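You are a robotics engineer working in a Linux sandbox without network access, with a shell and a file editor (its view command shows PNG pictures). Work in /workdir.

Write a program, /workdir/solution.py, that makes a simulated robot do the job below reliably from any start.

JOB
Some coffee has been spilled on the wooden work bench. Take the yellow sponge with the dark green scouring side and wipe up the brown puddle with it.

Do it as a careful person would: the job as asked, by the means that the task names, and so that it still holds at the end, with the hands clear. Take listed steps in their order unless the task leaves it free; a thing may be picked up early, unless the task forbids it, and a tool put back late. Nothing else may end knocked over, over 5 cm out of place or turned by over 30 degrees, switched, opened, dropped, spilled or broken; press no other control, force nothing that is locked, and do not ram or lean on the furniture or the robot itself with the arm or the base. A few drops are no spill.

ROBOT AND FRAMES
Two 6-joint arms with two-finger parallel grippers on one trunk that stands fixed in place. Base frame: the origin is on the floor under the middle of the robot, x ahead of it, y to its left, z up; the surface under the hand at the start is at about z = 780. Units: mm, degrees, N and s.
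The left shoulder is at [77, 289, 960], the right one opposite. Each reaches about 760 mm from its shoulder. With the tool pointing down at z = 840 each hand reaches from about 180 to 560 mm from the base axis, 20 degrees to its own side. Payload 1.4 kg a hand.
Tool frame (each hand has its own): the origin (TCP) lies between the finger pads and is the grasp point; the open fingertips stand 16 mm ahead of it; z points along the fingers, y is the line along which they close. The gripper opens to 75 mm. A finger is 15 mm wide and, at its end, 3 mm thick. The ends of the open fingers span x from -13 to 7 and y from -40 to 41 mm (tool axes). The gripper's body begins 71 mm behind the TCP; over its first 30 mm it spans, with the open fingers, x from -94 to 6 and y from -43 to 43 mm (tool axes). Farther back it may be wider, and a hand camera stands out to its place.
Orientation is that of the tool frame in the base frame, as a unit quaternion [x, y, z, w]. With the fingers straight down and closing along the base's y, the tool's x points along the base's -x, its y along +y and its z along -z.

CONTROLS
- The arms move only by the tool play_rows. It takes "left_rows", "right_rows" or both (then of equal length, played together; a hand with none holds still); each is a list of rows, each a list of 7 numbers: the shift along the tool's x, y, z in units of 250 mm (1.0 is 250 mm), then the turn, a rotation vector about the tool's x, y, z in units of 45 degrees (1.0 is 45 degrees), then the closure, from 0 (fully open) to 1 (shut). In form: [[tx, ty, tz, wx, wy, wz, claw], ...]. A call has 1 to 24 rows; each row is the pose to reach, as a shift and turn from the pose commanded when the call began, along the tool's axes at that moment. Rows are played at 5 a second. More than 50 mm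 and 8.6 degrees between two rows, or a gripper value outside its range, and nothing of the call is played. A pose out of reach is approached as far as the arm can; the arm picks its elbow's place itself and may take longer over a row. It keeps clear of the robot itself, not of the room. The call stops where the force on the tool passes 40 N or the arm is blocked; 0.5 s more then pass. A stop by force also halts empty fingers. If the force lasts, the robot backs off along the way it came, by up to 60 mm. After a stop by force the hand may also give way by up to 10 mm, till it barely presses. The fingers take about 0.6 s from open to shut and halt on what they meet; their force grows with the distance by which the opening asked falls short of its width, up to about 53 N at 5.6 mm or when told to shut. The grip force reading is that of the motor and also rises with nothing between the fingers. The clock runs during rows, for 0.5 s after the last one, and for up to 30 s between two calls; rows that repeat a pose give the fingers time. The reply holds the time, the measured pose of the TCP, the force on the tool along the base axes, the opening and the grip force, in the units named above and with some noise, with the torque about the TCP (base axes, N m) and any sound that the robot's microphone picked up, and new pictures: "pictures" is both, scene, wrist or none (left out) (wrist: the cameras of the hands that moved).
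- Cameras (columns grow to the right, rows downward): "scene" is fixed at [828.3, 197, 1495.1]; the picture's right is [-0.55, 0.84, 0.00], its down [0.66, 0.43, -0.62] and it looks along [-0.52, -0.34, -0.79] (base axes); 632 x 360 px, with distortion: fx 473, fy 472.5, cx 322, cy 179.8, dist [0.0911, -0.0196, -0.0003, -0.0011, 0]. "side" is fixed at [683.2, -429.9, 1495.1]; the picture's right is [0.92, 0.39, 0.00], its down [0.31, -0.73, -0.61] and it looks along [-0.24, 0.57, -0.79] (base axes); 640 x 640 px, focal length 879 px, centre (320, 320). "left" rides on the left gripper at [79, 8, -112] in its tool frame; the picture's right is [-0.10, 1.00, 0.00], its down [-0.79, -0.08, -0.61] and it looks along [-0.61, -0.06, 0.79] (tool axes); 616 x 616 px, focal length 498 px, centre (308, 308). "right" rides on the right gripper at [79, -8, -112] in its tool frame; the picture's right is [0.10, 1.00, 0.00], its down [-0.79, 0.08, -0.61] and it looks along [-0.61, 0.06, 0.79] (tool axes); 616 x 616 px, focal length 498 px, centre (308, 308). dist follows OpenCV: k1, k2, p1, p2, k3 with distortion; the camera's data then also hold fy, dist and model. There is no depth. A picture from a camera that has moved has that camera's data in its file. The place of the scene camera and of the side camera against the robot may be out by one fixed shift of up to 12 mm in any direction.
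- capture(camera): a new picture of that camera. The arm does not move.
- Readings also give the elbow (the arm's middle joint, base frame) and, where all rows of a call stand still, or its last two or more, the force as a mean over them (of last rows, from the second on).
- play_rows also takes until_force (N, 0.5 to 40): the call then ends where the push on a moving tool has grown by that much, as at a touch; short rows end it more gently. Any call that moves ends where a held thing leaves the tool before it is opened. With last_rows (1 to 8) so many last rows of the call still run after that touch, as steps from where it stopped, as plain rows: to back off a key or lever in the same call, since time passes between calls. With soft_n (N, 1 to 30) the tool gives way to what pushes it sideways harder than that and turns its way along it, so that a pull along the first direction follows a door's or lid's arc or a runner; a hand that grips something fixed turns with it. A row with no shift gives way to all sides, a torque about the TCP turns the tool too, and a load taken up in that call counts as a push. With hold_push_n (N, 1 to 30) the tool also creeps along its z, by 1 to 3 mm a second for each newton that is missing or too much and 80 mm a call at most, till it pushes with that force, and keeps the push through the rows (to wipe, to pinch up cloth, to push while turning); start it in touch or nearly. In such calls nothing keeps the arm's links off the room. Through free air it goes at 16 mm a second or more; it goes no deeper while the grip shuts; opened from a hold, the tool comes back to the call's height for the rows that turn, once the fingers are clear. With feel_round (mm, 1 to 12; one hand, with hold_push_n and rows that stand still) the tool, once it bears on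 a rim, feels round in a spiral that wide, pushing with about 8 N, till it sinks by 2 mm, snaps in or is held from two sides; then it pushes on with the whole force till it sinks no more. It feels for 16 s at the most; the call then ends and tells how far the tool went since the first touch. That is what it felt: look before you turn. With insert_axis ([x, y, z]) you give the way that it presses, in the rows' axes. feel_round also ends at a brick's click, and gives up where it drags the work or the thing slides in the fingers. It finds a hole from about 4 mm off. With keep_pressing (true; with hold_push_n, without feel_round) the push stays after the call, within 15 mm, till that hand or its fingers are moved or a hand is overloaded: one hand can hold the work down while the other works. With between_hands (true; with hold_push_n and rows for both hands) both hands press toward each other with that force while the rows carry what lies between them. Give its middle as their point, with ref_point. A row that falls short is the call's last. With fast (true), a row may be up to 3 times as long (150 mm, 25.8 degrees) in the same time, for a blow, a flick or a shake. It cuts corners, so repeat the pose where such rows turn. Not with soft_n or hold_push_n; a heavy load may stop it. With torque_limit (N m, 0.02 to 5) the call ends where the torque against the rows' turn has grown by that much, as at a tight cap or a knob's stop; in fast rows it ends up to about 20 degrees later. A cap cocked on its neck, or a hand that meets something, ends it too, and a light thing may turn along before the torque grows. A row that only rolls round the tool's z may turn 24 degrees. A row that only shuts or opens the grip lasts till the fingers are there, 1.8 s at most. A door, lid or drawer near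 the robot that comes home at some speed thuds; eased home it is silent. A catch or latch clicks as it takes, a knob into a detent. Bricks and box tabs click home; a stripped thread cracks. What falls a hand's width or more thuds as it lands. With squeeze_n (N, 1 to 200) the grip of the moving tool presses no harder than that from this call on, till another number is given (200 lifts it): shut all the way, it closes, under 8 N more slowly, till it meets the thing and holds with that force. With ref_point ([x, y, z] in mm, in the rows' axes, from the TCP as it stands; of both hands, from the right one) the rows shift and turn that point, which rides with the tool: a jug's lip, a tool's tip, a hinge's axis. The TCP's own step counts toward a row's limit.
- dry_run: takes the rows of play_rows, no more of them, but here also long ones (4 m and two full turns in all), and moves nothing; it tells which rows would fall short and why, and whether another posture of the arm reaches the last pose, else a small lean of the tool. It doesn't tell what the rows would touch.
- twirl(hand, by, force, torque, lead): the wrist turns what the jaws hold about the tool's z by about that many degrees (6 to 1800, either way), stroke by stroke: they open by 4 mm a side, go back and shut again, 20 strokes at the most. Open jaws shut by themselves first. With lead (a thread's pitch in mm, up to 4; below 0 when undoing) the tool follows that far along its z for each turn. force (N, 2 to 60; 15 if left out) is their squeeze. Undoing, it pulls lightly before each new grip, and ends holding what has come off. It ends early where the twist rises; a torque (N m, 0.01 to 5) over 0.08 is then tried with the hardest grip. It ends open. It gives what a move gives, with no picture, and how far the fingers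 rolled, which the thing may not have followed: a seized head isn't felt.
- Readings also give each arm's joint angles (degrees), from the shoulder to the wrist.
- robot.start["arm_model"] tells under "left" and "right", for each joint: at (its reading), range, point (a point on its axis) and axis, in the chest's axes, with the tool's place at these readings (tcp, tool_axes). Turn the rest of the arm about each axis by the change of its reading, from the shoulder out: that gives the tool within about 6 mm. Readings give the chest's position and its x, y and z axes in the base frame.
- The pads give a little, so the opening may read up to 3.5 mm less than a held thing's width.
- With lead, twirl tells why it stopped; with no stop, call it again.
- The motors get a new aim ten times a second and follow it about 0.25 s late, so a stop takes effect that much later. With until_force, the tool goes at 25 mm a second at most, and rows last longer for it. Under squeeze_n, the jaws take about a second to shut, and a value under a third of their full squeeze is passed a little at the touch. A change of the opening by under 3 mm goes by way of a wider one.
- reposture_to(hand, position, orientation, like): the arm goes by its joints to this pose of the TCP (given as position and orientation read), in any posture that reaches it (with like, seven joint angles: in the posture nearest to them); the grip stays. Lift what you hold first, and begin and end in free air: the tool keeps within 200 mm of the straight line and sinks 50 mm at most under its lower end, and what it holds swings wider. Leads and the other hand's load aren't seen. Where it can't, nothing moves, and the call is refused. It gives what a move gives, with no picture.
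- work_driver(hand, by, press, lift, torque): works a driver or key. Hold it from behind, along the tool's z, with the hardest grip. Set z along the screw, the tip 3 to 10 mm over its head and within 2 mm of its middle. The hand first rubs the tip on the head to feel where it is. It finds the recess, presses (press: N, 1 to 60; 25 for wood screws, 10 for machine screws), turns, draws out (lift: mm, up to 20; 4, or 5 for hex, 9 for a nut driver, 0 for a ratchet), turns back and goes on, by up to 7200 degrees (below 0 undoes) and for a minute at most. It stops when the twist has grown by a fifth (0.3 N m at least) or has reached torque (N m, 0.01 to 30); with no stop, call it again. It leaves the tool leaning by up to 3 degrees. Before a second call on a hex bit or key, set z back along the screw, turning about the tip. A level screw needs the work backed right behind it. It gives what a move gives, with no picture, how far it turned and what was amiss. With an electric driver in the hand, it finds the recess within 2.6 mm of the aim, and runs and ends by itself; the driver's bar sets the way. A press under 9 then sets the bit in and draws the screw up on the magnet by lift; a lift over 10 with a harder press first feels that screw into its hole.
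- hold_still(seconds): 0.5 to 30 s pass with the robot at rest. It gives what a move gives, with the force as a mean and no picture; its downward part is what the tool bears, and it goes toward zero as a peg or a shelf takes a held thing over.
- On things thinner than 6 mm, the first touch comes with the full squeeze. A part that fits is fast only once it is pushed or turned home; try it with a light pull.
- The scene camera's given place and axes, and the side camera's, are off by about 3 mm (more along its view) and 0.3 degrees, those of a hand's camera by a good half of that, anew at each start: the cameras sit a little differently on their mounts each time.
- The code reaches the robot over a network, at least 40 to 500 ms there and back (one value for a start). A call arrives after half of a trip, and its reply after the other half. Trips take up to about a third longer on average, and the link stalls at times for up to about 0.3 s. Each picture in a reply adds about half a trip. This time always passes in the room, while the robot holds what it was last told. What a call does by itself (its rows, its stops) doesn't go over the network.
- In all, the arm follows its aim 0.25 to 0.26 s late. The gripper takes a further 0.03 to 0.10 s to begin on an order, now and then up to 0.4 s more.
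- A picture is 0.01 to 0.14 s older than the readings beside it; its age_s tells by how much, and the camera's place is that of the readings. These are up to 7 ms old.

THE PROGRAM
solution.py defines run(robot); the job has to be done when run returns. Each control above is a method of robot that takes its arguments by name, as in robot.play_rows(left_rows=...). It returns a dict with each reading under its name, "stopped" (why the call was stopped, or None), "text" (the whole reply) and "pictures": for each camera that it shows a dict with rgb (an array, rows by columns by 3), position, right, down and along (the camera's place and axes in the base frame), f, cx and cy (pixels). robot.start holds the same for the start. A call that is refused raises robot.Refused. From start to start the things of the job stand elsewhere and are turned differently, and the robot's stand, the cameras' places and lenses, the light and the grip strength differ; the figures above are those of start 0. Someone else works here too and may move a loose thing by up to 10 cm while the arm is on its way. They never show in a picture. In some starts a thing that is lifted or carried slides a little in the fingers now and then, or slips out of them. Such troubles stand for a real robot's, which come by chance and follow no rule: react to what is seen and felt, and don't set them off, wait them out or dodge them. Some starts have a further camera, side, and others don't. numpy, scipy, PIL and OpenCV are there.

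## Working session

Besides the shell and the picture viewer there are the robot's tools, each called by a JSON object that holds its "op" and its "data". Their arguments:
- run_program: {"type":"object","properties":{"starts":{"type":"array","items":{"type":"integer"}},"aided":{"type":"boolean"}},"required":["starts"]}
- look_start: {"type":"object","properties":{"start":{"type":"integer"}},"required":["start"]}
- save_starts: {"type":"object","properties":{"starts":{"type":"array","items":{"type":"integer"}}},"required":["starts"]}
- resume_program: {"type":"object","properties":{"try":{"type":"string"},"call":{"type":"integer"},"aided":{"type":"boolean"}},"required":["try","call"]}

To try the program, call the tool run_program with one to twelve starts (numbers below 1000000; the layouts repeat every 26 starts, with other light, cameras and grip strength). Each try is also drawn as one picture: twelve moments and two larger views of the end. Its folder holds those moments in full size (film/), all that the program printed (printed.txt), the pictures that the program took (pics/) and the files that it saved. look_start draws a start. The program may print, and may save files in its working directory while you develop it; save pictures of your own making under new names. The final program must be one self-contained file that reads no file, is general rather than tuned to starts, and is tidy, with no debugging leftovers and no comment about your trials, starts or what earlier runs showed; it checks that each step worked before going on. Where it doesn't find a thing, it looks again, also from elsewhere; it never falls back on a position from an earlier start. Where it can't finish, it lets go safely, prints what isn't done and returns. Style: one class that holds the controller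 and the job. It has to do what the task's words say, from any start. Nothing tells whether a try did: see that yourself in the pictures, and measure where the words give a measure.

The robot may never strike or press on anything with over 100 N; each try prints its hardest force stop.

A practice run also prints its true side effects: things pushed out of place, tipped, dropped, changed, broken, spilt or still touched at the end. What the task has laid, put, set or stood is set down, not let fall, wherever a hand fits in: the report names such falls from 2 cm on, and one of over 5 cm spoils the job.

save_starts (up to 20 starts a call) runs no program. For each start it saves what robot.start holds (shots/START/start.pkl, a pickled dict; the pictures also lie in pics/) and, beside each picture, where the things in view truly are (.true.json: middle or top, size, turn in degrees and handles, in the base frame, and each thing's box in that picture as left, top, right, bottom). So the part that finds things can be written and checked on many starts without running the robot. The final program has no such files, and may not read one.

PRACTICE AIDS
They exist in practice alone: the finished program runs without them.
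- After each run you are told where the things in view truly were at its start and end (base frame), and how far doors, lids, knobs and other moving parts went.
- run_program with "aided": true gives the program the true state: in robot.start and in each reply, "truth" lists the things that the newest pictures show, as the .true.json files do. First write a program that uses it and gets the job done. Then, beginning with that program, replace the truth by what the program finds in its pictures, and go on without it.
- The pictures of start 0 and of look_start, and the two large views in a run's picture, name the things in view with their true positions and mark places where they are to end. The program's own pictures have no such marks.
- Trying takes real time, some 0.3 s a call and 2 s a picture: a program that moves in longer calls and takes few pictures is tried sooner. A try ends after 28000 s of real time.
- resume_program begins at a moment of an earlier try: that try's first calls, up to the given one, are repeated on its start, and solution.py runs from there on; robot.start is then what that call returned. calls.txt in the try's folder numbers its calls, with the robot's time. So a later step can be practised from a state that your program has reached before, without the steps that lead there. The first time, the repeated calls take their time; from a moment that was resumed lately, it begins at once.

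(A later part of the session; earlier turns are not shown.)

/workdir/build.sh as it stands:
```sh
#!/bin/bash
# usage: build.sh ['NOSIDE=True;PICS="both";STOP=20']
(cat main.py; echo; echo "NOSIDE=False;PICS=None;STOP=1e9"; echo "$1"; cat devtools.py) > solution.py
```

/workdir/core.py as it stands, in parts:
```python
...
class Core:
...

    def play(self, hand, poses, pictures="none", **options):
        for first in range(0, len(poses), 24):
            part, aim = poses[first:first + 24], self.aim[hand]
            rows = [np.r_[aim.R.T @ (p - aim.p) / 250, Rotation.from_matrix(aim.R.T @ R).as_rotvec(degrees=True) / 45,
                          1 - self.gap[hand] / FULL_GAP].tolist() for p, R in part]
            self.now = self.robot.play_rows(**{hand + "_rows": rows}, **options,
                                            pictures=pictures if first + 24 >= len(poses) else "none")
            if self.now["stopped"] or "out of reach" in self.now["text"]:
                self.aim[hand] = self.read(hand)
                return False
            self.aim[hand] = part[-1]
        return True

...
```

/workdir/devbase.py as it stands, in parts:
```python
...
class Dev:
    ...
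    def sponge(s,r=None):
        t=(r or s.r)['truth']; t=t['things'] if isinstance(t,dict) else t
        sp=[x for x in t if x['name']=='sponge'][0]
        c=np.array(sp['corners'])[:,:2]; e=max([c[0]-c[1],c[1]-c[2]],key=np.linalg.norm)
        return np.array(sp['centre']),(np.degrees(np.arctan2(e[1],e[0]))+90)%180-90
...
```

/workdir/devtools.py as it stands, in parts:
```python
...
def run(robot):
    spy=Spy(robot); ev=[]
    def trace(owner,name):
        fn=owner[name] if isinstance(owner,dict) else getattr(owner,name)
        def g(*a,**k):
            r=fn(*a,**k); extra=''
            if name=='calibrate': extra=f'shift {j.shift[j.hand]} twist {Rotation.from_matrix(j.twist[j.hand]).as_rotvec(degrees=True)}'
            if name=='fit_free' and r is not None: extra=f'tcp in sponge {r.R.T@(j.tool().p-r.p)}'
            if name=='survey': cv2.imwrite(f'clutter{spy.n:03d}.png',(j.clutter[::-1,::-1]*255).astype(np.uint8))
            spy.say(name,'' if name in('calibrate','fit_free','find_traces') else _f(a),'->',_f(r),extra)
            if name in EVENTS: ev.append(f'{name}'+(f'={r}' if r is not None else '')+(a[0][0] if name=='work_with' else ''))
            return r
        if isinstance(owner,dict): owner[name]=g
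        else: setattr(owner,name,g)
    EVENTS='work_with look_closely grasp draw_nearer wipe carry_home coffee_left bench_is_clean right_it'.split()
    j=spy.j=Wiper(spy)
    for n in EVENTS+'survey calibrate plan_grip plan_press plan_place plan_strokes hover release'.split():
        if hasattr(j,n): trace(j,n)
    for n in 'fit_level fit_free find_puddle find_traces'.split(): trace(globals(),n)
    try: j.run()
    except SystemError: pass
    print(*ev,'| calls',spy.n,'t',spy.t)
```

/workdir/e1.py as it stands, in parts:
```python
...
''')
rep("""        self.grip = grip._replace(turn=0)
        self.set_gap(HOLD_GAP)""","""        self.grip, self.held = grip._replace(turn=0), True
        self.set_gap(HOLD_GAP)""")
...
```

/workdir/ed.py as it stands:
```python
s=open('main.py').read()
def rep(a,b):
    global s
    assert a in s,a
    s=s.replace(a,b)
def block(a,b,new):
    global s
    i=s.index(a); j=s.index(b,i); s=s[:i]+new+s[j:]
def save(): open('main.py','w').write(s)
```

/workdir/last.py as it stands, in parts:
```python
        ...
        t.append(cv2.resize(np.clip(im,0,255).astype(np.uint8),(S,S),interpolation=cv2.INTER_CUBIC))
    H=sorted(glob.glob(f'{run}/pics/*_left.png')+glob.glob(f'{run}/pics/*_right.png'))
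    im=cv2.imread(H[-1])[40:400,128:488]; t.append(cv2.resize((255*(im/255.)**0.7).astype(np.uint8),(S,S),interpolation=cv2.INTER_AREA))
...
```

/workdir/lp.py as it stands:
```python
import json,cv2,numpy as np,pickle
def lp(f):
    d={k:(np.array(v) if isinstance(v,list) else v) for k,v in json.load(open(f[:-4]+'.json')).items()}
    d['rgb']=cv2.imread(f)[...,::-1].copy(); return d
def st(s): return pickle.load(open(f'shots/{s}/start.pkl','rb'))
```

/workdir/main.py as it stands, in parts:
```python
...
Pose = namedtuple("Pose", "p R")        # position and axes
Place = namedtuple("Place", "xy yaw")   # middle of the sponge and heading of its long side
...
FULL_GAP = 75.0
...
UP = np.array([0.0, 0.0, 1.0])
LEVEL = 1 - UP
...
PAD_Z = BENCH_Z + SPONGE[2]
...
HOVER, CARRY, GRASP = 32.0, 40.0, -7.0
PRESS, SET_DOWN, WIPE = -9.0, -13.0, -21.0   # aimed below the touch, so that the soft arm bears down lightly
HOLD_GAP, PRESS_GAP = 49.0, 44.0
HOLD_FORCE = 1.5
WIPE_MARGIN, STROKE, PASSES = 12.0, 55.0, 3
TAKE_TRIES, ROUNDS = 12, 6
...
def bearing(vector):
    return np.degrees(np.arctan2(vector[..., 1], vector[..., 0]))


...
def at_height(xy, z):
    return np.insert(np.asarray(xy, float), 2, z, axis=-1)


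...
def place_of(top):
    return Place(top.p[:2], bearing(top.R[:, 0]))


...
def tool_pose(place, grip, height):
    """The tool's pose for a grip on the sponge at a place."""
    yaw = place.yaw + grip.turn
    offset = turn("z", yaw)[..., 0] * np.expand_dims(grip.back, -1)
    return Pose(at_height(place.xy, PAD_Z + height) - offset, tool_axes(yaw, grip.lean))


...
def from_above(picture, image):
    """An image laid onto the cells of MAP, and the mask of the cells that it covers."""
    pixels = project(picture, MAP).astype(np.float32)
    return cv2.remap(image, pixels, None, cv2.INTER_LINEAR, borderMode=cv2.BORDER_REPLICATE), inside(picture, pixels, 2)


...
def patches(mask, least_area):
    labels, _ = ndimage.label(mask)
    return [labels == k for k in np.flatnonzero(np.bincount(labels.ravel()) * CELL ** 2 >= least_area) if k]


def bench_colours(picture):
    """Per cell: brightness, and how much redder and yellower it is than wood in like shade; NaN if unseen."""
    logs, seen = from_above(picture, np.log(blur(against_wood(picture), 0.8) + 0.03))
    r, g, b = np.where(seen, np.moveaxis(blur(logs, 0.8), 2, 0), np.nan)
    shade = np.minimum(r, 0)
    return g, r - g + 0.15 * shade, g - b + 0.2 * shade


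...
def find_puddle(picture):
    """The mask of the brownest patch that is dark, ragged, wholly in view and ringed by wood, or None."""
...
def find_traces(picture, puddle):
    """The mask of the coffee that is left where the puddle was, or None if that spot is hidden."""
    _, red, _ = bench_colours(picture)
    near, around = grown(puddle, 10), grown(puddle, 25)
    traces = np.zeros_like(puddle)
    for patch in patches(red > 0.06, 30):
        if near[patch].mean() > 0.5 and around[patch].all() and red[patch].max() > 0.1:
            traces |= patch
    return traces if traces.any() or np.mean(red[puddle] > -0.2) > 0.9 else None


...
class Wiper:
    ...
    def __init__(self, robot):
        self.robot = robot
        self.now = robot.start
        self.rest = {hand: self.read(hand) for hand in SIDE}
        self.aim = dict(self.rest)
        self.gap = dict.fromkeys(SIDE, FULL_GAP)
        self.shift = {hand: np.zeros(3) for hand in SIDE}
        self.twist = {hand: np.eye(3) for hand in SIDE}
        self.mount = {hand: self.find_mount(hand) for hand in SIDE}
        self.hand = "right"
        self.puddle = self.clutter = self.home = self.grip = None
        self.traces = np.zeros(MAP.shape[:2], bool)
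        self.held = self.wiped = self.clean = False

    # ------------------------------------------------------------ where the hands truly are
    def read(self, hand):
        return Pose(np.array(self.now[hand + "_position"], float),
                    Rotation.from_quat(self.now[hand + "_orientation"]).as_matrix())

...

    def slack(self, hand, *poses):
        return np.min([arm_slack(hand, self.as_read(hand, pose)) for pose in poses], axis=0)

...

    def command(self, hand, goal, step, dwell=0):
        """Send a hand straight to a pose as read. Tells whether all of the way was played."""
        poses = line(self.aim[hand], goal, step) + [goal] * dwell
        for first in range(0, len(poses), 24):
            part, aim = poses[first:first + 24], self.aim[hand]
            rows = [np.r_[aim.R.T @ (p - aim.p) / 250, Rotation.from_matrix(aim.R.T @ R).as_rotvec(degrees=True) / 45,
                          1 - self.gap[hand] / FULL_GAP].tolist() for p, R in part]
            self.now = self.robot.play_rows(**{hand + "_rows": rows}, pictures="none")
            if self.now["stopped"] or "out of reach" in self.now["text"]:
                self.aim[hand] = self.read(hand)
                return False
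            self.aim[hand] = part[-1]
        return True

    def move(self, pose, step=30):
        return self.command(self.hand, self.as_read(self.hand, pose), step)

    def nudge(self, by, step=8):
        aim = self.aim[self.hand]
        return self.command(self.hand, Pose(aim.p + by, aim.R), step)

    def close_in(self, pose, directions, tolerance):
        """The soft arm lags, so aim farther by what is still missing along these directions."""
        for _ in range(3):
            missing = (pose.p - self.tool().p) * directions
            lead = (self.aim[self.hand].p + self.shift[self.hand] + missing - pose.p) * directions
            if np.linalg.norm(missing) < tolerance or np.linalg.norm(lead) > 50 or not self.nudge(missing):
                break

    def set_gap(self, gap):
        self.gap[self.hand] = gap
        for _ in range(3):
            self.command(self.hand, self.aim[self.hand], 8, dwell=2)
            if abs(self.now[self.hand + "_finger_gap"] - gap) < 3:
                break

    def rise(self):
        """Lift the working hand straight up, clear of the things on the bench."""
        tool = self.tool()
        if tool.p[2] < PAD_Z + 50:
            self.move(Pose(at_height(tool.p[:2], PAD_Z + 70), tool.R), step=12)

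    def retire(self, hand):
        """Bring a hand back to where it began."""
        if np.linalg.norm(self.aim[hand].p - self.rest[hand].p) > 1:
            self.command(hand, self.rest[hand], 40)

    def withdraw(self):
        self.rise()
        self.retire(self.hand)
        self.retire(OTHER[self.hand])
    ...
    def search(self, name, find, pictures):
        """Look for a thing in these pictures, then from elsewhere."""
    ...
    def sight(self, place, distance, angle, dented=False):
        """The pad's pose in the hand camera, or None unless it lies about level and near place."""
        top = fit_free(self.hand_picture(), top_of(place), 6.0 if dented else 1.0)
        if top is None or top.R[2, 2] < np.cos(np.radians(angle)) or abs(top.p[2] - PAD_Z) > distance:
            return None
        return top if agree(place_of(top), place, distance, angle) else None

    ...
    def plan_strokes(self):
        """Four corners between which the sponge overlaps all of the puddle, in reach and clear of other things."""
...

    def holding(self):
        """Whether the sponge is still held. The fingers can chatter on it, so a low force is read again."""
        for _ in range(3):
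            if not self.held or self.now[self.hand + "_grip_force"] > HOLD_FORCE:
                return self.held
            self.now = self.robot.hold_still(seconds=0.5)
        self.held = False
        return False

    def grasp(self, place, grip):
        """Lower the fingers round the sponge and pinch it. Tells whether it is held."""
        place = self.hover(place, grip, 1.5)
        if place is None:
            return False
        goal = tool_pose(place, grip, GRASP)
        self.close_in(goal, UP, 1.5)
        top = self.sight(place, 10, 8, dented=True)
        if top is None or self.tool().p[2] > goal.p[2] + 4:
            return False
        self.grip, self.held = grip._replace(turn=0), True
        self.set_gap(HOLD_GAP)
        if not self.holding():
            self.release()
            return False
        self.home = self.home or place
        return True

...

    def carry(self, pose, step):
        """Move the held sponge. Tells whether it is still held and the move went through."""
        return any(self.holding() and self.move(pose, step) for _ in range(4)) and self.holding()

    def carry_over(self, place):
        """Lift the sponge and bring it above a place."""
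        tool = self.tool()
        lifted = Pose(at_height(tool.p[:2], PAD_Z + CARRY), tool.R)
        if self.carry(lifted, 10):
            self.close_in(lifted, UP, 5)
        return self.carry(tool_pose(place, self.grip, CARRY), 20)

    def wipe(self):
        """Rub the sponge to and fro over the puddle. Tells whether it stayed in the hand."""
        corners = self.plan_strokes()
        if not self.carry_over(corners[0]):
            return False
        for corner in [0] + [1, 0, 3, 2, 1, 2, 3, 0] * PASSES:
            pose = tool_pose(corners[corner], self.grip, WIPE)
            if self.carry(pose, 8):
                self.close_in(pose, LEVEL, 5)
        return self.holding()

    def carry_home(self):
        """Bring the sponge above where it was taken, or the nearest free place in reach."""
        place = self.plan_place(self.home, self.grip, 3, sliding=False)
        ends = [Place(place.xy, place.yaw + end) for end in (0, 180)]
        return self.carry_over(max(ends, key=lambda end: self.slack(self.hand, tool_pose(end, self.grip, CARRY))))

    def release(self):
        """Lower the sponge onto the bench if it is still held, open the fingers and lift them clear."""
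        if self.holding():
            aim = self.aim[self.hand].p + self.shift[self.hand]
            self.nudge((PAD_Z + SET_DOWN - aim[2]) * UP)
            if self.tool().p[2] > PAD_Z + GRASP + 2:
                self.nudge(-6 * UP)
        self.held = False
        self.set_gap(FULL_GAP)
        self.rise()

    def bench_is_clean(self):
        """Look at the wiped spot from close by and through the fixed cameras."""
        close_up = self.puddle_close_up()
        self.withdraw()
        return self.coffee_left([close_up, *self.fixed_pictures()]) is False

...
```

```bash
cd /workdir && cp main.py main_v2.py && cat > e2.py <<'EOF'
from ed import *
rep("""HOLD_GAP, PRESS_GAP = 49.0, 44.0
HOLD_FORCE = 1.5
""","""HOLD_GAP, PRESS_GAP, LOST_GAP, EMPTY_GAP = 52.0, 44.0, 28.0, 4.0
SQUEEZES, MAX_PUSH = (6.0, 7.5, 9.0, 11.0, 14.0), 7.5   # N
""")
rep("""        self.held = self.wiped = self.clean = False
""","""        self.wiped = False
""")
rep("""    def slack(self, hand, *poses):""","""    def opening(self):
        return self.now[self.hand + "_finger_gap"]

    def pushing_hard(self):
        return self.now[self.hand + "_force"][2] > MAX_PUSH

    def slack(self, hand, *poses):""")
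rep("def command(self, hand, goal, step, dwell=0):","def command(self, hand, goal, step, dwell=0, **options):")
rep("""pictures="none")""","""pictures="none", **options)""")
block("    def set_gap(","    def rise(",'''    def set_gap(self, gap):
        self.gap[self.hand] = gap
        for _ in range(3):
            self.command(self.hand, self.aim[self.hand], 8, dwell=2)
            if abs(self.opening() - gap) < 3:
                break

    def pinch(self):
        """Shut the fingers just hard enough to dent the foam."""
        self.gap[self.hand] = 0
        for force in SQUEEZES:
            self.command(self.hand, self.aim[self.hand], 8, dwell=2, squeeze_n=force)
            if self.opening() < HOLD_GAP:
                break

    def above(self, height):
        """The working hand's pose, brought to this height."""
        tool = self.tool()
        return Pose(at_height(tool.p[:2], PAD_Z + height), tool.R)

''')
block("    def rise(","    def retire(",'''    def rise(self):
        """Lift the working hand straight up, clear of the things on the bench."""
        if self.tool().p[2] < PAD_Z + 50:
            self.move(self.above(70), step=12)

''')
block("    def holding(self):","    def grasp(",'''    def holding(self, width=LOST_GAP):
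        return self.gap[self.hand] == 0 and self.opening() > width

''')
rep("""        self.grip, self.held = grip._replace(turn=0), True
        self.set_gap(HOLD_GAP)""","""        self.grip = grip._replace(turn=0)
        self.pinch()""")
rep("""        tool = self.tool()
        self.move(Pose(at_height(tool.p[:2], PAD_Z + HOVER), tool.R), step=12)
""","""        self.move(self.above(HOVER), step=12)
""")
block("    def carry(self","    def carry_home(",'''    def carry(self, pose, step):
        """Move the held sponge. Tells whether it is still held and the move went through."""
        for _ in range(3):
            if not self.holding() or self.move(pose, step):
                return self.holding()
            self.now = self.robot.hold_still(seconds=2)   # empty fingers shut meanwhile
        return False

    def carry_over(self, place):
        """Lift the sponge and bring it above a place."""
        lifted = self.above(CARRY)
        if self.carry(lifted, 10):
            self.close_in(lifted, UP, 5)
        return self.carry(tool_pose(place, self.grip, CARRY), 20)

    def rub(self, place, height):
        """Drag the sponge over the bench to a place. Returns the height, raised if the hand bore down hard."""
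        pose = tool_pose(place, self.grip, height)
        if self.carry(pose, 8) and not self.pushing_hard():
            self.close_in(pose, LEVEL, 5)
        return self.rub(place, height + 3) if self.pushing_hard() and height < SET_DOWN else height

    def wipe(self):
        """Rub the sponge to and fro over the puddle, harder if traces were left. Tells whether it stayed in the hand."""
        corners = self.plan_strokes()
        if not self.carry_over(corners[0]):
            return False
        height = WIPE - 5 * self.traces.any()
        for corner in [0] + [1, 0, 3, 2, 1, 2, 3, 0] * PASSES:
            height = self.rub(corners[corner], height)
        return self.holding()

''')
block("    def release(self","    def bench_is_clean(",'''    def lift_off(self, place):
        """Draw the open fingers up from the sponge. If one takes it along, lay it back and step aside."""
        low, high = self.above(GRASP), self.above(HOVER)
        for aside in (9, -9, 9, -9, 0):
            self.close_in(high, UP, 6)
            if not aside or self.sight(place, 18, 8) is not None:
                return
            self.close_in(low, UP, 3)
            self.nudge(aside * low.R[:, 1])

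    def release(self):
        """Lower the sponge onto the bench if it is still held, open the fingers and lift them clear."""
        if self.holding(EMPTY_GAP):
            aim = self.aim[self.hand].p + self.shift[self.hand]
            self.nudge((PAD_Z + SET_DOWN - aim[2]) * UP)
            if self.tool().p[2] > PAD_Z + GRASP + 2:
                self.nudge(-6 * UP)
        self.set_gap(FULL_GAP)
        tool = self.tool()
        if tool.p[2] < PAD_Z + 10:
            top = self.sight(Place(tool.p[:2], bearing(-tool.R[:, 0])), 35, 20, dented=True)
            if top is not None:
                self.lift_off(place_of(top))
        self.rise()

''')
save()
EOF
python e2.py && sed -i "s/EVENTS='work_with/EVENTS='lift_off work_with/; s/hover release'/hover release rub pinch'/" devtools.py && ./build.sh '' && python -c "import solution"
cat > wst.py <<'EOF'
import sys,re,numpy as np
for run in sys.argv[1:]:
    L=open(run+'/dbg.txt').read().split('\n'); on=False; V=[]; tw=''; H=[]; P=[]; lo=[]
    for i,l in enumerate(L):
        if 'twist' in l: tw=l[l.index('twist'):]
        if 'plan_strokes' in l: on=True
        if 'wipe ()' in l: on=False
        if '] rub' in l: H.append(float(l.split('->')[1]))
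        if '] pinch' in l: P.append([re.search(r'gap ([\d.]+)',x)[1] for x in L[i-3:i] if 'gap' in x])
        if '] lift_off' in l:
            j=i
            while 'carry_home' not in L[j] and 'pinch' not in L[j]: j-=1
            lo.append([re.search(r'tilt ([\d.]+)|None',x)[0] for x in L[j:i] if 'fit_free' in x])
        m=re.search(r't [\d.]+ \[([^\]]+)\] F \[([^\]]+)\] gap ([\d.]+) ([\d.]+)',l)
        if on and m:
            v=[*map(float,m[1].split()),*map(float,m[2].split(',')),float(m[3]),float(m[4]),'stopped' in l]
            if v[2]<812 and v[0]<530: V.append(v)
    if not V: print(run,'no wipe'); continue
    V=np.array(V); print(run[5:],len(V),'h',max(H),'Fz',np.percentile(V[:,5],[50,90,100]).round(1),'pinch',*P,'gap',V[:,6].min(),V[:,6].max(),'stops',sum('stopped' in l for l in L),*lo)
EOF
```

```text
(no output)
```

{"op": "run_program", "data": {"starts": [69,74,73,71,80,84,86,88,91,94,98,60]}}

```text
start 69: the program ran to its end; ended at 129 s after 96 calls; force stops 0; side effects: none; picture: runs/024_start69/film.png
truly, at the start (base frame, mm): sponge middle [524.0, 47.0, 796.0]; build plate middle [574.0, 227.0, 783.0], turned -90.0 degrees; resin gimbal plate middle [470.0, 447.0, 790.0], turned -70.0 degrees; sanding block middle [525.0, -155.0, 795.0], turned -28.0 degrees; box of nitrile gloves middle [600.0, 457.0, 813.0], turned -90.0 degrees; printed cover middle [550.0, -280.0, 787.0], turned -98.0 degrees
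truly, at the end (base frame, mm): sponge middle [525.0, 45.0, 796.0]; build plate middle [574.0, 227.0, 783.0], turned -90.0 degrees; resin gimbal plate middle [470.0, 447.0, 790.0], turned -70.0 degrees; sanding block middle [525.0, -155.0, 795.0], turned -28.0 degrees; box of nitrile gloves middle [600.0, 457.0, 813.0], turned -90.0 degrees; printed cover middle [550.0, -280.0, 787.0], turned -98.0 degrees
truly, parts that move: bench scale tare button slides from 0 (shut) to 2 (open) mm: -0 at the start, -0 to -0 on the way, -0 at the end; charger start button slides from 0 (shut) to 2 (open) mm: -0 at the start, -0 to -0 on the way, -0 at the end; charger mode dial turns from 0 (shut) to 180 (open) degrees: 0 at the start, 0 to 0 on the way, 0 at the end
The coffee is wiped up and the sponge lies on the bench again.
work_withl look_closely=True grasp=True wipe=True carry_home=True coffee_left=False lift_off coffee_left=False bench_is_clean=True | calls 96 t 128.7

start 74: the program ran to its end; ended at 123 s after 83 calls; force stops 0; side effects: none; picture: runs/024_start74/film.png
truly, at the start (base frame, mm): sponge middle [556.0, -75.0, 796.0]; sanding block middle [525.0, -205.0, 795.0], turned -28.0 degrees; build plate middle [507.0, 150.0, 783.0], turned -90.0 degrees; printed cover middle [550.0, -330.0, 787.0], turned -98.0 degrees; printed bracket middle [525.0, -455.0, 793.0], turned -75.0 degrees; resin gimbal plate middle [403.0, 370.0, 790.0], turned -70.0 degrees; box of nitrile gloves middle [533.0, 380.0, 813.0], turned -90.0 degrees
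truly, at the end (base frame, mm): sponge middle [557.0, -72.0, 796.0]; sanding block middle [525.0, -205.0, 795.0], turned -28.0 degrees; build plate middle [507.0, 150.0, 783.0], turned -90.0 degrees; printed cover middle [550.0, -330.0, 787.0], turned -98.0 degrees; printed bracket middle [525.0, -455.0, 793.0], turned -75.0 degrees; resin gimbal plate middle [403.0, 370.0, 790.0], turned -70.0 degrees; box of nitrile gloves middle [533.0, 380.0, 813.0], turned -90.0 degrees
truly, parts that move: bench scale tare button slides from 0 (shut) to 2 (open) mm: -0 at the start, -0 to -0 on the way, -0 at the end; charger start button slides from 0 (shut) to 2 (open) mm: -0 at the start, -0 to -0 on the way, -0 at the end; charger mode dial turns from 0 (shut) to 180 (open) degrees: 0 at the start, 0 to 0 on the way, 0 at the end
The coffee is wiped up and the sponge lies on the bench again.
work_withr look_closely=True grasp=True wipe=True carry_home=True coffee_left=False lift_off coffee_left=False bench_is_clean=True | calls 83 t 122.7

start 73: the program ran to its end; ended at 120 s after 88 calls; force stops 0; side effects: none; picture: runs/024_start73/film.png
truly, at the start (base frame, mm): sponge middle [560.0, -4.0, 796.0]; sanding block middle [525.0, -155.0, 795.0], turned -28.0 degrees; printed cover middle [550.0, -280.0, 787.0], turned -98.0 degrees; printed bracket middle [525.0, -405.0, 793.0], turned -75.0 degrees; build plate middle [574.0, 165.0, 783.0], turned -90.0 degrees; resin gimbal plate middle [470.0, 385.0, 790.0], turned -70.0 degrees
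truly, at the end (base frame, mm): sponge middle [562.0, -1.0, 796.0]; sanding block middle [525.0, -155.0, 795.0], turned -28.0 degrees; printed cover middle [550.0, -280.0, 787.0], turned -98.0 degrees; printed bracket middle [525.0, -405.0, 793.0], turned -75.0 degrees; build plate middle [574.0, 165.0, 783.0], turned -90.0 degrees; resin gimbal plate middle [470.0, 385.0, 790.0], turned -70.0 degrees
truly, parts that move: bench scale tare button slides from 0 (shut) to 2 (open) mm: -0 at the start, -0 to -0 on the way, -0 at the end; charger start button slides from 0 (shut) to 2 (open) mm: -0 at the start, -0 to -0 on the way, -0 at the end; charger mode dial turns from 0 (shut) to 180 (open) degrees: 0 at the start, 0 to 0 on the way, 0 at the end
The coffee is wiped up and the sponge lies on the bench again.
work_withr look_closely=True grasp=True wipe=True carry_home=True coffee_left=False lift_off coffee_left=False bench_is_clean=True | calls 88 t 119.7

start 71: the program ran to its end; ended at 257 s after 166 calls; force stops 0; side effects: none; picture: runs/024_start71/film.png
truly, at the start (base frame, mm): sponge middle [675.0, -92.0, 796.0]; sanding block middle [525.0, -155.0, 795.0], turned -28.0 degrees; printed cover middle [550.0, -280.0, 787.0], turned -98.0 degrees; build plate middle [574.0, 165.0, 783.0], turned -90.0 degrees; printed bracket middle [525.0, -405.0, 793.0], turned -75.0 degrees; resin gimbal plate middle [470.0, 385.0, 790.0], turned -70.0 degrees; box of nitrile gloves middle [600.0, 395.0, 813.0], turned -90.0 degrees
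truly, at the end (base frame, mm): sponge middle [626.0, -90.0, 796.0]; sanding block middle [525.0, -155.0, 795.0], turned -28.0 degrees; printed cover middle [550.0, -280.0, 787.0], turned -98.0 degrees; build plate middle [574.0, 165.0, 783.0], turned -90.0 degrees; printed bracket middle [525.0, -405.0, 793.0], turned -75.0 degrees; resin gimbal plate middle [470.0, 385.0, 790.0], turned -70.0 degrees; box of nitrile gloves middle [600.0, 395.0, 813.0], turned -90.0 degrees
truly, parts that move: charger start button slides from 0 (shut) to 2 (open) mm: -0 at the start, -0 to -0 on the way, -0 at the end; bench scale tare button slides from 0 (shut) to 2 (open) mm: -0 at the start, -0 to -0 on the way, -0 at the end; charger mode dial turns from 0 (shut) to 180 (open) degrees: 0 at the start, 0 to 0 on the way, 0 at the end
The coffee is wiped up and the sponge lies on the bench again.
work_withr look_closely=True draw_nearer work_withr look_closely=True draw_nearer work_withr look_closely=True grasp=True wipe=True carry_home=True coffee_left=False lift_off coffee_left=False bench_is_clean=True | calls 166 t 255.9

start 80: the program ran to its end; ended at 174 s after 129 calls; force stops 0; side effects: none; picture: runs/024_start80/film.png
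truly, at the start (base frame, mm): sponge middle [661.0, -44.0, 796.0]; sanding block middle [525.0, -105.0, 795.0], turned -28.0 degrees; printed cover middle [550.0, -230.0, 787.0], turned -98.0 degrees; build plate middle [574.0, 217.0, 783.0], turned -90.0 degrees; printed bracket middle [525.0, -355.0, 793.0], turned -75.0 degrees; printed bracket middle [610.0, -400.0, 793.0], turned -35.0 degrees; support offcut middle [510.0, -495.0, 784.0], turned 20.0 degrees
truly, at the end (base frame, mm): sponge middle [588.0, -21.0, 796.0]; sanding block middle [525.0, -105.0, 795.0], turned -28.0 degrees; build plate middle [574.0, 217.0, 783.0], turned -90.0 degrees; printed cover middle [550.0, -230.0, 787.0], turned -98.0 degrees; printed bracket middle [525.0, -355.0, 793.0], turned -75.0 degrees; printed bracket middle [610.0, -400.0, 793.0], turned -35.0 degrees; support offcut middle [510.0, -495.0, 784.0], turned 20.0 degrees
truly, parts that move: charger start button slides from 0 (shut) to 2 (open) mm: -0 at the start, -0 to -0 on the way, -0 at the end; charger mode dial turns from 0 (shut) to 180 (open) degrees: 0 at the start, 0 to 0 on the way, 0 at the end; bench scale tare button slides from 0 (shut) to 2 (open) mm: -0 at the start, -0 to -0 on the way, -0 at the end
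The coffee is wiped up and the sponge lies on the bench again.
work_withr look_closely=True draw_nearer work_withl look_closely=True grasp=True wipe=True carry_home=True coffee_left=False lift_off coffee_left=False bench_is_clean=True | calls 129 t 173.1

start 84: the program ran to its end; ended at 127 s after 92 calls; force stops 0; side effects: none; picture: runs/024_start84/film.png
truly, at the start (base frame, mm): sponge middle [543.0, -33.0, 796.0]; sanding block middle [525.0, -205.0, 795.0], turned -28.0 degrees; printed cover middle [550.0, -330.0, 787.0], turned -98.0 degrees; build plate middle [508.0, 150.0, 783.0], turned -90.0 degrees; printed bracket middle [525.0, -455.0, 793.0], turned -75.0 degrees; resin gimbal plate middle [404.0, 370.0, 790.0], turned -70.0 degrees; bench scale tare button middle [698.0, -15.0, 799.0], slid to -0.0 (shut 0.0, open 2.0); printed bracket middle [610.0, -500.0, 793.0], turned -35.0 degrees
truly, at the end (base frame, mm): sponge middle [542.0, -30.0, 796.0]; sanding block middle [525.0, -205.0, 795.0], turned -28.0 degrees; printed cover middle [550.0, -330.0, 787.0], turned -98.0 degrees; build plate middle [508.0, 150.0, 783.0], turned -90.0 degrees; printed bracket middle [525.0, -455.0, 793.0], turned -75.0 degrees; resin gimbal plate middle [404.0, 370.0, 790.0], turned -70.0 degrees; bench scale tare button middle [698.0, -15.0, 799.0], slid to -0.0 (shut 0.0, open 2.0); printed bracket middle [610.0, -500.0, 793.0], turned -35.0 degrees
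truly, parts that move: bench scale tare button slides from 0 (shut) to 2 (open) mm: -0 at the start, -0 to -0 on the way, -0 at the end; charger start button slides from 0 (shut) to 2 (open) mm: -0 at the start, -0 to -0 on the way, -0 at the end; charger mode dial turns from 0 (shut) to 180 (open) degrees: 0 at the start, 0 to 0 on the way, 0 at the end
The coffee is wiped up and the sponge lies on the bench again.
work_withr look_closely=True grasp=True wipe=True carry_home=True coffee_left lift_off coffee_left=False bench_is_clean=True | calls 92 t 127.0

start 86: the program ran to its end; ended at 186 s after 134 calls; force stops 0; side effects: none; picture: runs/024_start86/film.png
truly, at the start (base frame, mm): sponge middle [573.0, 52.0, 796.0]; build plate middle [485.0, 250.0, 783.0], turned -90.0 degrees; sanding block middle [475.0, -105.0, 795.0], turned -28.0 degrees; printed cover middle [500.0, -230.0, 787.0], turned -98.0 degrees; resin gimbal plate middle [381.0, 470.0, 790.0], turned -70.0 degrees; printed bracket middle [475.0, -355.0, 793.0], turned -75.0 degrees; box of nitrile gloves middle [511.0, 480.0, 813.0], turned -90.0 degrees; bench scale tare button middle [675.0, 85.0, 799.0], slid to -0.0 (shut 0.0, open 2.0); printed bracket middle [560.0, -400.0, 793.0], turned -35.0 degrees; support offcut middle [460.0, -495.0, 784.0], turned 20.0 degrees; wash tub middle [651.0, 470.0, 825.0], turned -90.0 degrees; charger mode dial middle [710.0, -226.0, 808.0], turned to 0.0 degrees (shut 0.0, open 180.0)
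truly, at the end (base frame, mm): sponge middle [576.0, 46.0, 796.0]; build plate middle [485.0, 250.0, 783.0], turned -90.0 degrees; sanding block middle [475.0, -105.0, 795.0], turned -28.0 degrees; printed cover middle [500.0, -230.0, 787.0], turned -98.0 degrees; resin gimbal plate middle [381.0, 470.0, 790.0], turned -70.0 degrees; printed bracket middle [475.0, -355.0, 793.0], turned -75.0 degrees; box of nitrile gloves middle [511.0, 480.0, 813.0], turned -90.0 degrees; bench scale tare button middle [675.0, 85.0, 799.0], slid to -0.0 (shut 0.0, open 2.0); printed bracket middle [560.0, -400.0, 793.0], turned -35.0 degrees; support offcut middle [460.0, -495.0, 784.0], turned 20.0 degrees; wash tub middle [651.0, 470.0, 825.0], turned -90.0 degrees; charger mode dial middle [710.0, -226.0, 808.0], turned to 0.0 degrees (shut 0.0, open 180.0)
truly, parts that move: bench scale tare button slides from 0 (shut) to 2 (open) mm: -0 at the start, -0 to -0 on the way, -0 at the end; charger mode dial turns from 0 (shut) to 180 (open) degrees: 0 at the start, 0 to 0 on the way, 0 at the end; charger start button slides from 0 (shut) to 2 (open) mm: -0 at the start, -0 to -0 on the way, -0 at the end
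The coffee is wiped up and the sponge lies on the bench again.
work_withl look_closely=True draw_nearer work_withl look_closely=True grasp=True wipe=True carry_home=True coffee_left=False lift_off coffee_left=False bench_is_clean=True | calls 134 t 185.8

start 88: the program ran to its end; ended at 130 s after 97 calls; force stops 0; side effects: none; picture: runs/024_start88/film.png
truly, at the start (base frame, mm): sponge middle [566.0, 24.0, 796.0]; sanding block middle [525.0, -105.0, 795.0], turned -28.0 degrees; build plate middle [574.0, 208.0, 783.0], turned -90.0 degrees; resin gimbal plate middle [470.0, 428.0, 790.0], turned -70.0 degrees; printed cover middle [550.0, -230.0, 787.0], turned -98.0 degrees; printed bracket middle [525.0, -355.0, 793.0], turned -75.0 degrees; box of nitrile gloves middle [600.0, 438.0, 813.0], turned -90.0 degrees
truly, at the end (base frame, mm): sponge middle [567.0, 27.0, 796.0]; sanding block middle [525.0, -105.0, 795.0], turned -28.0 degrees; build plate middle [574.0, 208.0, 783.0], turned -90.0 degrees; resin gimbal plate middle [470.0, 428.0, 790.0], turned -70.0 degrees; printed cover middle [550.0, -230.0, 787.0], turned -98.0 degrees; printed bracket middle [525.0, -355.0, 793.0], turned -75.0 degrees; box of nitrile gloves middle [600.0, 438.0, 813.0], turned -90.0 degrees
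truly, parts that move: bench scale tare button slides from 0 (shut) to 2 (open) mm: -0 at the start, -0 to -0 on the way, -0 at the end; charger start button slides from 0 (shut) to 2 (open) mm: -0 at the start, -0 to -0 on the way, -0 at the end; charger mode dial turns from 0 (shut) to 180 (open) degrees: 0 at the start, 0 to 0 on the way, 0 at the end
The coffee is wiped up and the sponge lies on the bench again.
work_withr look_closely=True grasp=True wipe=True carry_home=True coffee_left=False lift_off coffee_left=False bench_is_clean=True | calls 97 t 129.3

start 91: the program ran to its end; ended at 159 s after 101 calls; force stops 0; side effects: none; picture: runs/024_start91/film.png
truly, at the start (base frame, mm): sponge middle [507.0, 32.0, 796.0]; sanding block middle [475.0, -155.0, 795.0], turned -28.0 degrees; build plate middle [466.0, 200.0, 783.0], turned -90.0 degrees; printed cover middle [500.0, -280.0, 787.0], turned -98.0 degrees; resin gimbal plate middle [362.0, 420.0, 790.0], turned -70.0 degrees; printed bracket middle [475.0, -405.0, 793.0], turned -75.0 degrees; box of nitrile gloves middle [492.0, 430.0, 813.0], turned -90.0 degrees; bench scale tare button middle [656.0, 35.0, 799.0], slid to -0.0 (shut 0.0, open 2.0); glue stick middle [682.0, 265.0, 828.0], turned -90.0 degrees; printed bracket middle [560.0, -450.0, 793.0], turned -35.0 degrees
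truly, at the end (base frame, mm): sponge middle [504.0, 29.0, 796.0]; sanding block middle [475.0, -155.0, 795.0], turned -28.0 degrees; build plate middle [466.0, 200.0, 783.0], turned -90.0 degrees; printed cover middle [500.0, -280.0, 787.0], turned -98.0 degrees; resin gimbal plate middle [362.0, 420.0, 790.0], turned -70.0 degrees; printed bracket middle [475.0, -405.0, 793.0], turned -75.0 degrees; box of nitrile gloves middle [492.0, 430.0, 813.0], turned -90.0 degrees; bench scale tare button middle [656.0, 35.0, 799.0], slid to -0.0 (shut 0.0, open 2.0); glue stick middle [682.0, 265.0, 828.0], turned -90.0 degrees; printed bracket middle [560.0, -450.0, 793.0], turned -35.0 degrees
truly, parts that move: bench scale tare button slides from 0 (shut) to 2 (open) mm: -0 at the start, -0 to -0 on the way, -0 at the end; charger start button slides from 0 (shut) to 2 (open) mm: -0 at the start, -0 to -0 on the way, -0 at the end; charger mode dial turns from 0 (shut) to 180 (open) degrees: 0 at the start, 0 to 0 on the way, 0 at the end
The coffee is wiped up and the sponge lies on the bench again.
work_withl look_closely=True grasp=True wipe=True carry_home=True coffee_left=False lift_off coffee_left=False bench_is_clean=True | calls 101 t 157.5

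start 94: the program ran to its end; ended at 131 s after 91 calls; force stops 0; side effects: none; picture: runs/024_start94/film.png
truly, at the start (base frame, mm): sponge middle [579.0, -45.0, 796.0]; sanding block middle [525.0, -155.0, 795.0], turned -28.0 degrees; printed cover middle [550.0, -280.0, 787.0], turned -98.0 degrees; build plate middle [531.0, 200.0, 783.0], turned -90.0 degrees; printed bracket middle [525.0, -405.0, 793.0], turned -75.0 degrees; resin gimbal plate middle [427.0, 420.0, 790.0], turned -70.0 degrees
truly, at the end (base frame, mm): sponge middle [580.0, -45.0, 796.0]; sanding block middle [525.0, -155.0, 795.0], turned -28.0 degrees; printed cover middle [550.0, -280.0, 787.0], turned -98.0 degrees; build plate middle [531.0, 200.0, 783.0], turned -90.0 degrees; printed bracket middle [525.0, -405.0, 793.0], turned -75.0 degrees; resin gimbal plate middle [427.0, 420.0, 790.0], turned -70.0 degrees
truly, parts that move: bench scale tare button slides from 0 (shut) to 2 (open) mm: -0 at the start, -0 to -0 on the way, -0 at the end; charger start button slides from 0 (shut) to 2 (open) mm: -0 at the start, -0 to -0 on the way, -0 at the end; charger mode dial turns from 0 (shut) to 180 (open) degrees: 0 at the start, 0 to 0 on the way, 0 at the end
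The coffee is wiped up and the sponge lies on the bench again.
work_withr look_closely=True grasp=True wipe=True carry_home=True coffee_left=False lift_off coffee_left=False bench_is_clean=True | calls 91 t 130.6

start 98: the program ran to its end; ended at 120 s after 94 calls; force stops 0; side effects: none; picture: runs/024_start98/film.png
truly, at the start (base frame, mm): sponge middle [575.0, -62.0, 796.0]; sanding block middle [575.0, -205.0, 795.0], turned -28.0 degrees; printed cover middle [600.0, -330.0, 787.0], turned -98.0 degrees; printed bracket middle [575.0, -455.0, 793.0], turned -75.0 degrees; build plate middle [624.0, 193.0, 783.0], turned -90.0 degrees
truly, at the end (base frame, mm): sponge middle [574.0, -60.0, 796.0]; sanding block middle [575.0, -205.0, 795.0], turned -28.0 degrees; printed cover middle [600.0, -330.0, 787.0], turned -98.0 degrees; printed bracket middle [575.0, -455.0, 793.0], turned -75.0 degrees; build plate middle [624.0, 193.0, 783.0], turned -90.0 degrees
truly, parts that move: bench scale tare button slides from 0 (shut) to 2 (open) mm: -0 at the start, -0 to -0 on the way, -0 at the end; charger mode dial turns from 0 (shut) to 180 (open) degrees: 0 at the start, 0 to 0 on the way, 0 at the end
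The coffee is wiped up and the sponge lies on the bench again.
work_withr look_closely=True grasp=True wipe=True carry_home=True coffee_left=False lift_off coffee_left=False bench_is_clean=True | calls 94 t 119.7

start 60: the program ran to its end; ended at 174 s after 128 calls; force stops 0; side effects: none; picture: runs/024_start60/film.png
truly, at the start (base frame, mm): sponge middle [573.0, 52.0, 796.0]; sanding block middle [475.0, -105.0, 795.0], turned -28.0 degrees; build plate middle [485.0, 250.0, 783.0], turned -90.0 degrees; printed cover middle [500.0, -230.0, 787.0], turned -98.0 degrees; printed bracket middle [475.0, -355.0, 793.0], turned -75.0 degrees; resin gimbal plate middle [381.0, 470.0, 790.0], turned -70.0 degrees; printed bracket middle [560.0, -400.0, 793.0], turned -35.0 degrees; bench scale tare button middle [675.0, 85.0, 799.0], slid to -0.0 (shut 0.0, open 2.0); box of nitrile gloves middle [511.0, 480.0, 813.0], turned -90.0 degrees; charger mode dial middle [710.0, -226.0, 808.0], turned to 0.0 degrees (shut 0.0, open 180.0); charger start button middle [719.0, -174.0, 808.0], slid to -0.0 (shut 0.0, open 2.0)
truly, at the end (base frame, mm): sponge middle [578.0, 40.0, 796.0]; sanding block middle [475.0, -105.0, 795.0], turned -28.0 degrees; build plate middle [485.0, 250.0, 783.0], turned -90.0 degrees; printed cover middle [500.0, -230.0, 787.0], turned -98.0 degrees; printed bracket middle [475.0, -355.0, 793.0], turned -75.0 degrees; resin gimbal plate middle [381.0, 470.0, 790.0], turned -70.0 degrees; bench scale tare button middle [675.0, 85.0, 799.0], slid to -0.0 (shut 0.0, open 2.0); printed bracket middle [560.0, -400.0, 793.0], turned -35.0 degrees; box of nitrile gloves middle [511.0, 480.0, 813.0], turned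 -90.0 degrees
truly, parts that move: bench scale tare button slides from 0 (shut) to 2 (open) mm: -0 at the start, -0 to -0 on the way, -0 at the end; charger mode dial turns from 0 (shut) to 180 (open) degrees: 0 at the start, 0 to 0 on the way, 0 at the end; charger start button slides from 0 (shut) to 2 (open) mm: -0 at the start, -0 to -0 on the way, -0 at the end
The coffee is wiped up and the sponge lies on the bench again.
work_withl look_closely=True draw_nearer work_withl look_closely=True grasp=True wipe=True carry_home=True coffee_left=False lift_off coffee_left=False bench_is_clean=True | calls 128 t 173.9
```

```bash
cd /workdir; python wst.py runs/024_*; for r in runs/024_*; do echo -n "${r:14} "; grep "find_puddle" $r/dbg.txt | sed 's/.*-> //' | tr '\n' ' '; echo; done; grep -h "find_traces" runs/0{12,17,24}_*/dbg.txt | sed 's/.*-> //' | sort | uniq -c
```

```text
024_start60 59 h -18.0 Fz [1.5 5.3 8.3] pinch ['55.4', '54.4', '48.8'] gap 41.6 41.6 stops 0 ['tilt 0.3', 'tilt 0.2']
024_start69 55 h -21.0 Fz [2.1 3.4 4.9] pinch ['55.8', '52.8', '46.5'] gap 42.6 43.2 stops 0 ['tilt 0.3', 'tilt 0.1']
024_start71 56 h -21.0 Fz [1.1 3.8 6.7] pinch ['55.0', '51.0'] gap 52.7 53.2 stops 0 ['tilt 0.3', 'tilt 0.1']
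024_start73 45 h -21.0 Fz [1.  3.6 4.2] pinch ['55.2', '52.2', '47.6'] gap 47.6 47.6 stops 0 ['tilt 0.4', 'tilt 0.1']
024_start74 42 h -15.0 Fz [ 0.8  3.3 17.7] pinch ['56.0', '52.0', '49.3'] gap 46.4 49.2 stops 0 ['tilt 0.4', 'tilt 0.2']
024_start80 52 h -21.0 Fz [1.2 3.5 5.3] pinch ['55.8', '52.8', '49.6'] gap 46.9 46.9 stops 0 ['tilt 0.5', 'tilt 0.1']
024_start84 53 h -21.0 Fz [2.  5.8 7. ] pinch ['56.3', '53.0', '49.9'] gap 47.0 47.0 stops 0 ['tilt 0.3', 'tilt 0.1']
024_start86 50 h -15.0 Fz [2.9 6.2 9.4] pinch ['55.8', '52.6', '46.6'] gap 43.4 43.8 stops 0 ['tilt 0.4', 'tilt 0.0']
024_start88 55 h -21.0 Fz [0.9 3.4 5.9] pinch ['52.5', '49.5'] gap 49.4 49.5 stops 0 ['tilt 0.5', 'tilt 0.1']
024_start91 59 h -21.0 Fz [2.4 5.3 6.8] pinch ['53.4', '50.1'] gap 46.7 47.3 stops 0 ['tilt 0.5', 'tilt 0.1']
024_start94 46 h -21.0 Fz [1.4 4.1 5.9] pinch ['55.9', '52.9', '48.0'] gap 44.8 45.2 stops 0 ['tilt 0.2', 'tilt 0.1']
024_start98 53 h -21.0 Fz [1.8 4.2 6.6] pinch ['53.0', '49.0'] gap 50.9 51.5 stops 0 ['tilt 0.3', 'tilt 0.1']
60 mask(4332 at [350.1  -5.9])  mask(4804 at [348.6 -12.1])  mask(4632 at [345.   -9.5])  
69 mask(4380 at [406. -45.])  mask(4696 at [406.9 -46.2])  
71 mask(4396 at [412.3 -52.3])  mask(4572 at [408.9 -46.8])  mask(4564 at [408.5 -48.7])  mask(3940 at [408.8 -47.6])  
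73 mask(4620 at [406.6 -63.2])  mask(4544 at [404.9 -60.7])  
74 mask(4700 at [ 405.6 -104.4])  mask(2704 at [401.9 -92. ])  
80 mask(3680 at [411.5  -4.4])  mask(4600 at [408.    7.3])  mask(3888 at [407.1  -1.4])  
84 mask(4472 at [408.7 -94.1])  mask(4544 at [409.3 -91.9])  
86 mask(4540 at [356.    4.9])  mask(4724 at [355.  -0.])  mask(4640 at [353.3   1.3])  
88 mask(4444 at [414.   -2.4])  mask(4756 at [415.9   1. ])  
91 mask(4516 at [356.4 -43. ])  mask(4764 at [359.  -43.6])  
94 mask(4688 at [400.5 -58.3])  mask(4588 at [403.5 -58.2])  
98 mask(4128 at [453.3 -94.2])  mask(4600 at [456.9 -91.7])  
     20 None 
    100 mask(0 at 0) 
      1 mask(784 at [399.5 -35.9]) 
```

```bash
cd /workdir && cat > t9.py <<'EOF'
from main import *
from lp import *
import sys,glob
bad=0
for s in range(100):
    d=st(s)
    for c in ('scene','side'):
        p=d['pictures'][c]; m=find_puddle(p)
        if m is None: m=find_puddle(d['pictures']['side' if c=='scene' else 'scene'])
        t=find_traces(p,m)
        if t is None or t.sum()<0.8*m.sum(): print(s,c,m.sum()*4,None if t is None else t.sum()*4)
ims=[]
for run in sorted(glob.glob('runs/024_*')):
    f=[f for f in sorted(glob.glob(f'{run}/pics/*_left.png')+glob.glob(f'{run}/pics/*_right.png')) if '/000' not in f][1]
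    p=lp(f); m=find_puddle(p); i,j=np.argwhere(m).mean(0).astype(int); l,r,y=bench_colours(p)
    cm=lambda x:cv2.applyColorMap(np.clip((np.nan_to_num(x)+0.5)*255,0,255).astype(np.uint8),cv2.COLORMAP_JET)
    im=np.vstack([cv2.resize(x[i-40:i+40,j-40:j+40],(160,160)) for x in (from_above(p,p['rgb'])[0][...,::-1],cm(r),cm(y))]); cv2.putText(im,run[14:],(3,14),0,0.5,(255,255,255),2); ims.append(im)
cv2.imwrite('pics/u9.png',np.hstack(ims))
EOF
python t9.py
```

```text
55 scene 4700 2676
77 side 4604 2624
84 side 4468 756
```

View /workdir/pics/u9.png

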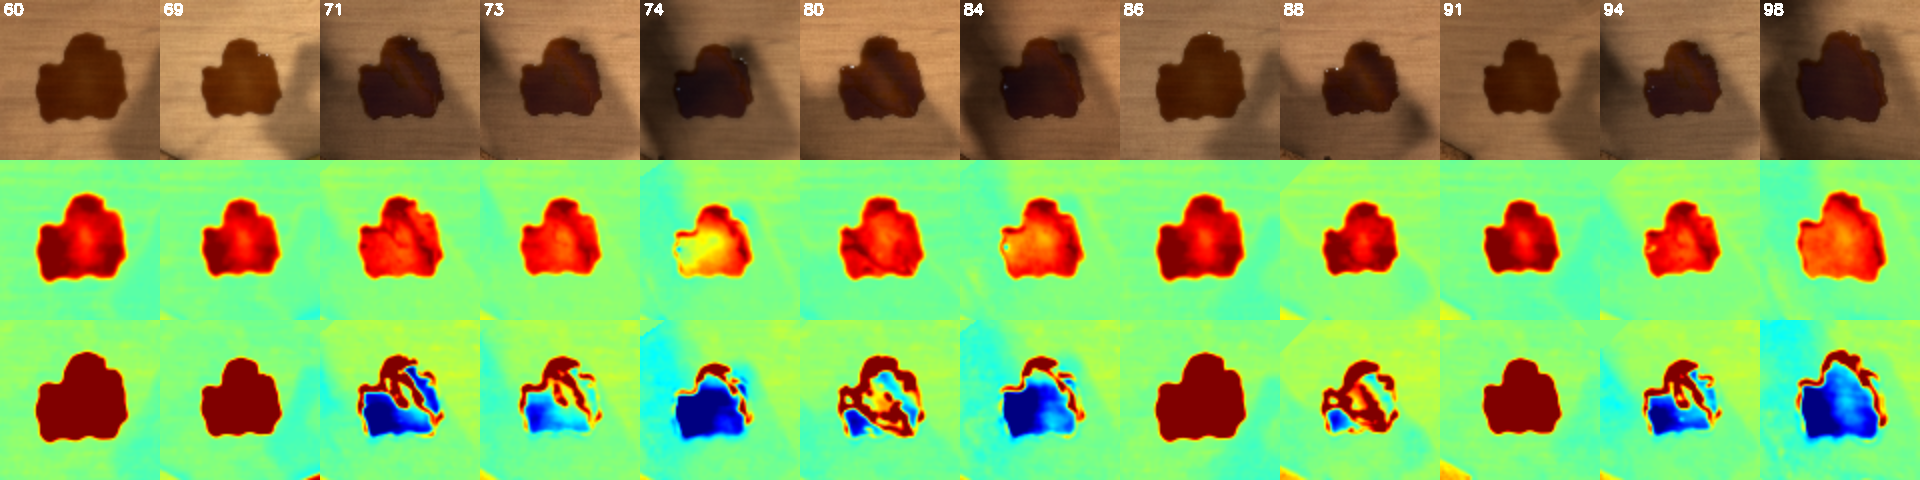

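```bash
cd /workdir && python - <<'EOF'
from ed import *
rep("for patch in patches(red > 0.06, 30):","for patch in patches(red > 0.06, 30) + patches(red > 0.15, 30):")
save()
d=open('devtools.py').read()
d=d.replace("    for n in EVENTS+","    if FAULTS: inject(j,FAULTS[[int(x['centre'][0]) for x in robot.start['truth'] if x['name']=='sponge'][0]])\n    for n in EVENTS+")
d+='''
def inject(j,fault):
    print('FAULT',fault)
    G=globals()
    def nth(owner,name,ns,fn):
        get=(lambda:owner[name]) if isinstance(owner,dict) else (lambda:getattr(owner,name))
        old=get(); c=[0]
        def g(*a,**k):
            c[0]+=1
            return fn(old,*a,**k) if c[0] in ns else old(*a,**k)
        if isinstance(owner,dict): owner[name]=g
        else: setattr(owner,name,g)
    def off(p,x,y,t): return Place(p.xy+[x,y],p.yaw+t)
    if fault[0]=='drop':
        def drop(old,place):
            lifted=j.above(CARRY); j.carry(lifted,10); j.close_in(lifted,UP,5)
            play=j.robot.play_rows
            def p2(**kw):
                rows=kw[j.hand+'_rows']; k=int(len(rows)*fault[2])
                for r in rows[k:]: r[6]=0
                del j.robot.play_rows; r=play(**kw)
                return play(**{j.hand+'_rows':[[0]*6+[1]]*3},pictures='none')
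            j.robot.play_rows=p2
            return j.carry(tool_pose(place,j.grip,CARRY),20)
        nth(j,'carry_over',[fault[1]],drop)
    if fault[0]=='moved': nth(G,'fit_level',[1],lambda old,*a:off(old(*a),*fault[1:]))
    if fault[0]=='late': nth(j,'grasp',[1],lambda old,p,g:old(off(p,*fault[1:]),g))
    if fault[0]=='partial': nth(j,'plan_strokes',[1],lambda old:[off(p,*fault[1:]) for p in old()])
    if fault[0]=='hidden': nth(G,'fit_level',range(1,fault[1]+1),lambda old,*a:None)
    if fault[0]=='blind': nth(G,'fit_level',range(999),lambda old,p,q:old(p,q) if p['position'][2]<1200 and p['rgb'].shape[0]==p['rgb'].shape[1] else None)
'''
open('devtools.py','w').write(d)
EOF
sed -i 's/NOSIDE=False;/FAULTS=None;NOSIDE=False;/' build.sh
./build.sh 'NOSIDE=True;FAULTS={568:("drop",1,0.0),575:("drop",1,0.55),560:("drop",2,0.3),556:("moved",30,25,12),592:("moved",-60,70,40),543:("late",40,50,20),566:("partial",0,50,0),507:("hidden",3),579:("blind",)}' && python -c "import solution"
```

```text
(no output)
```

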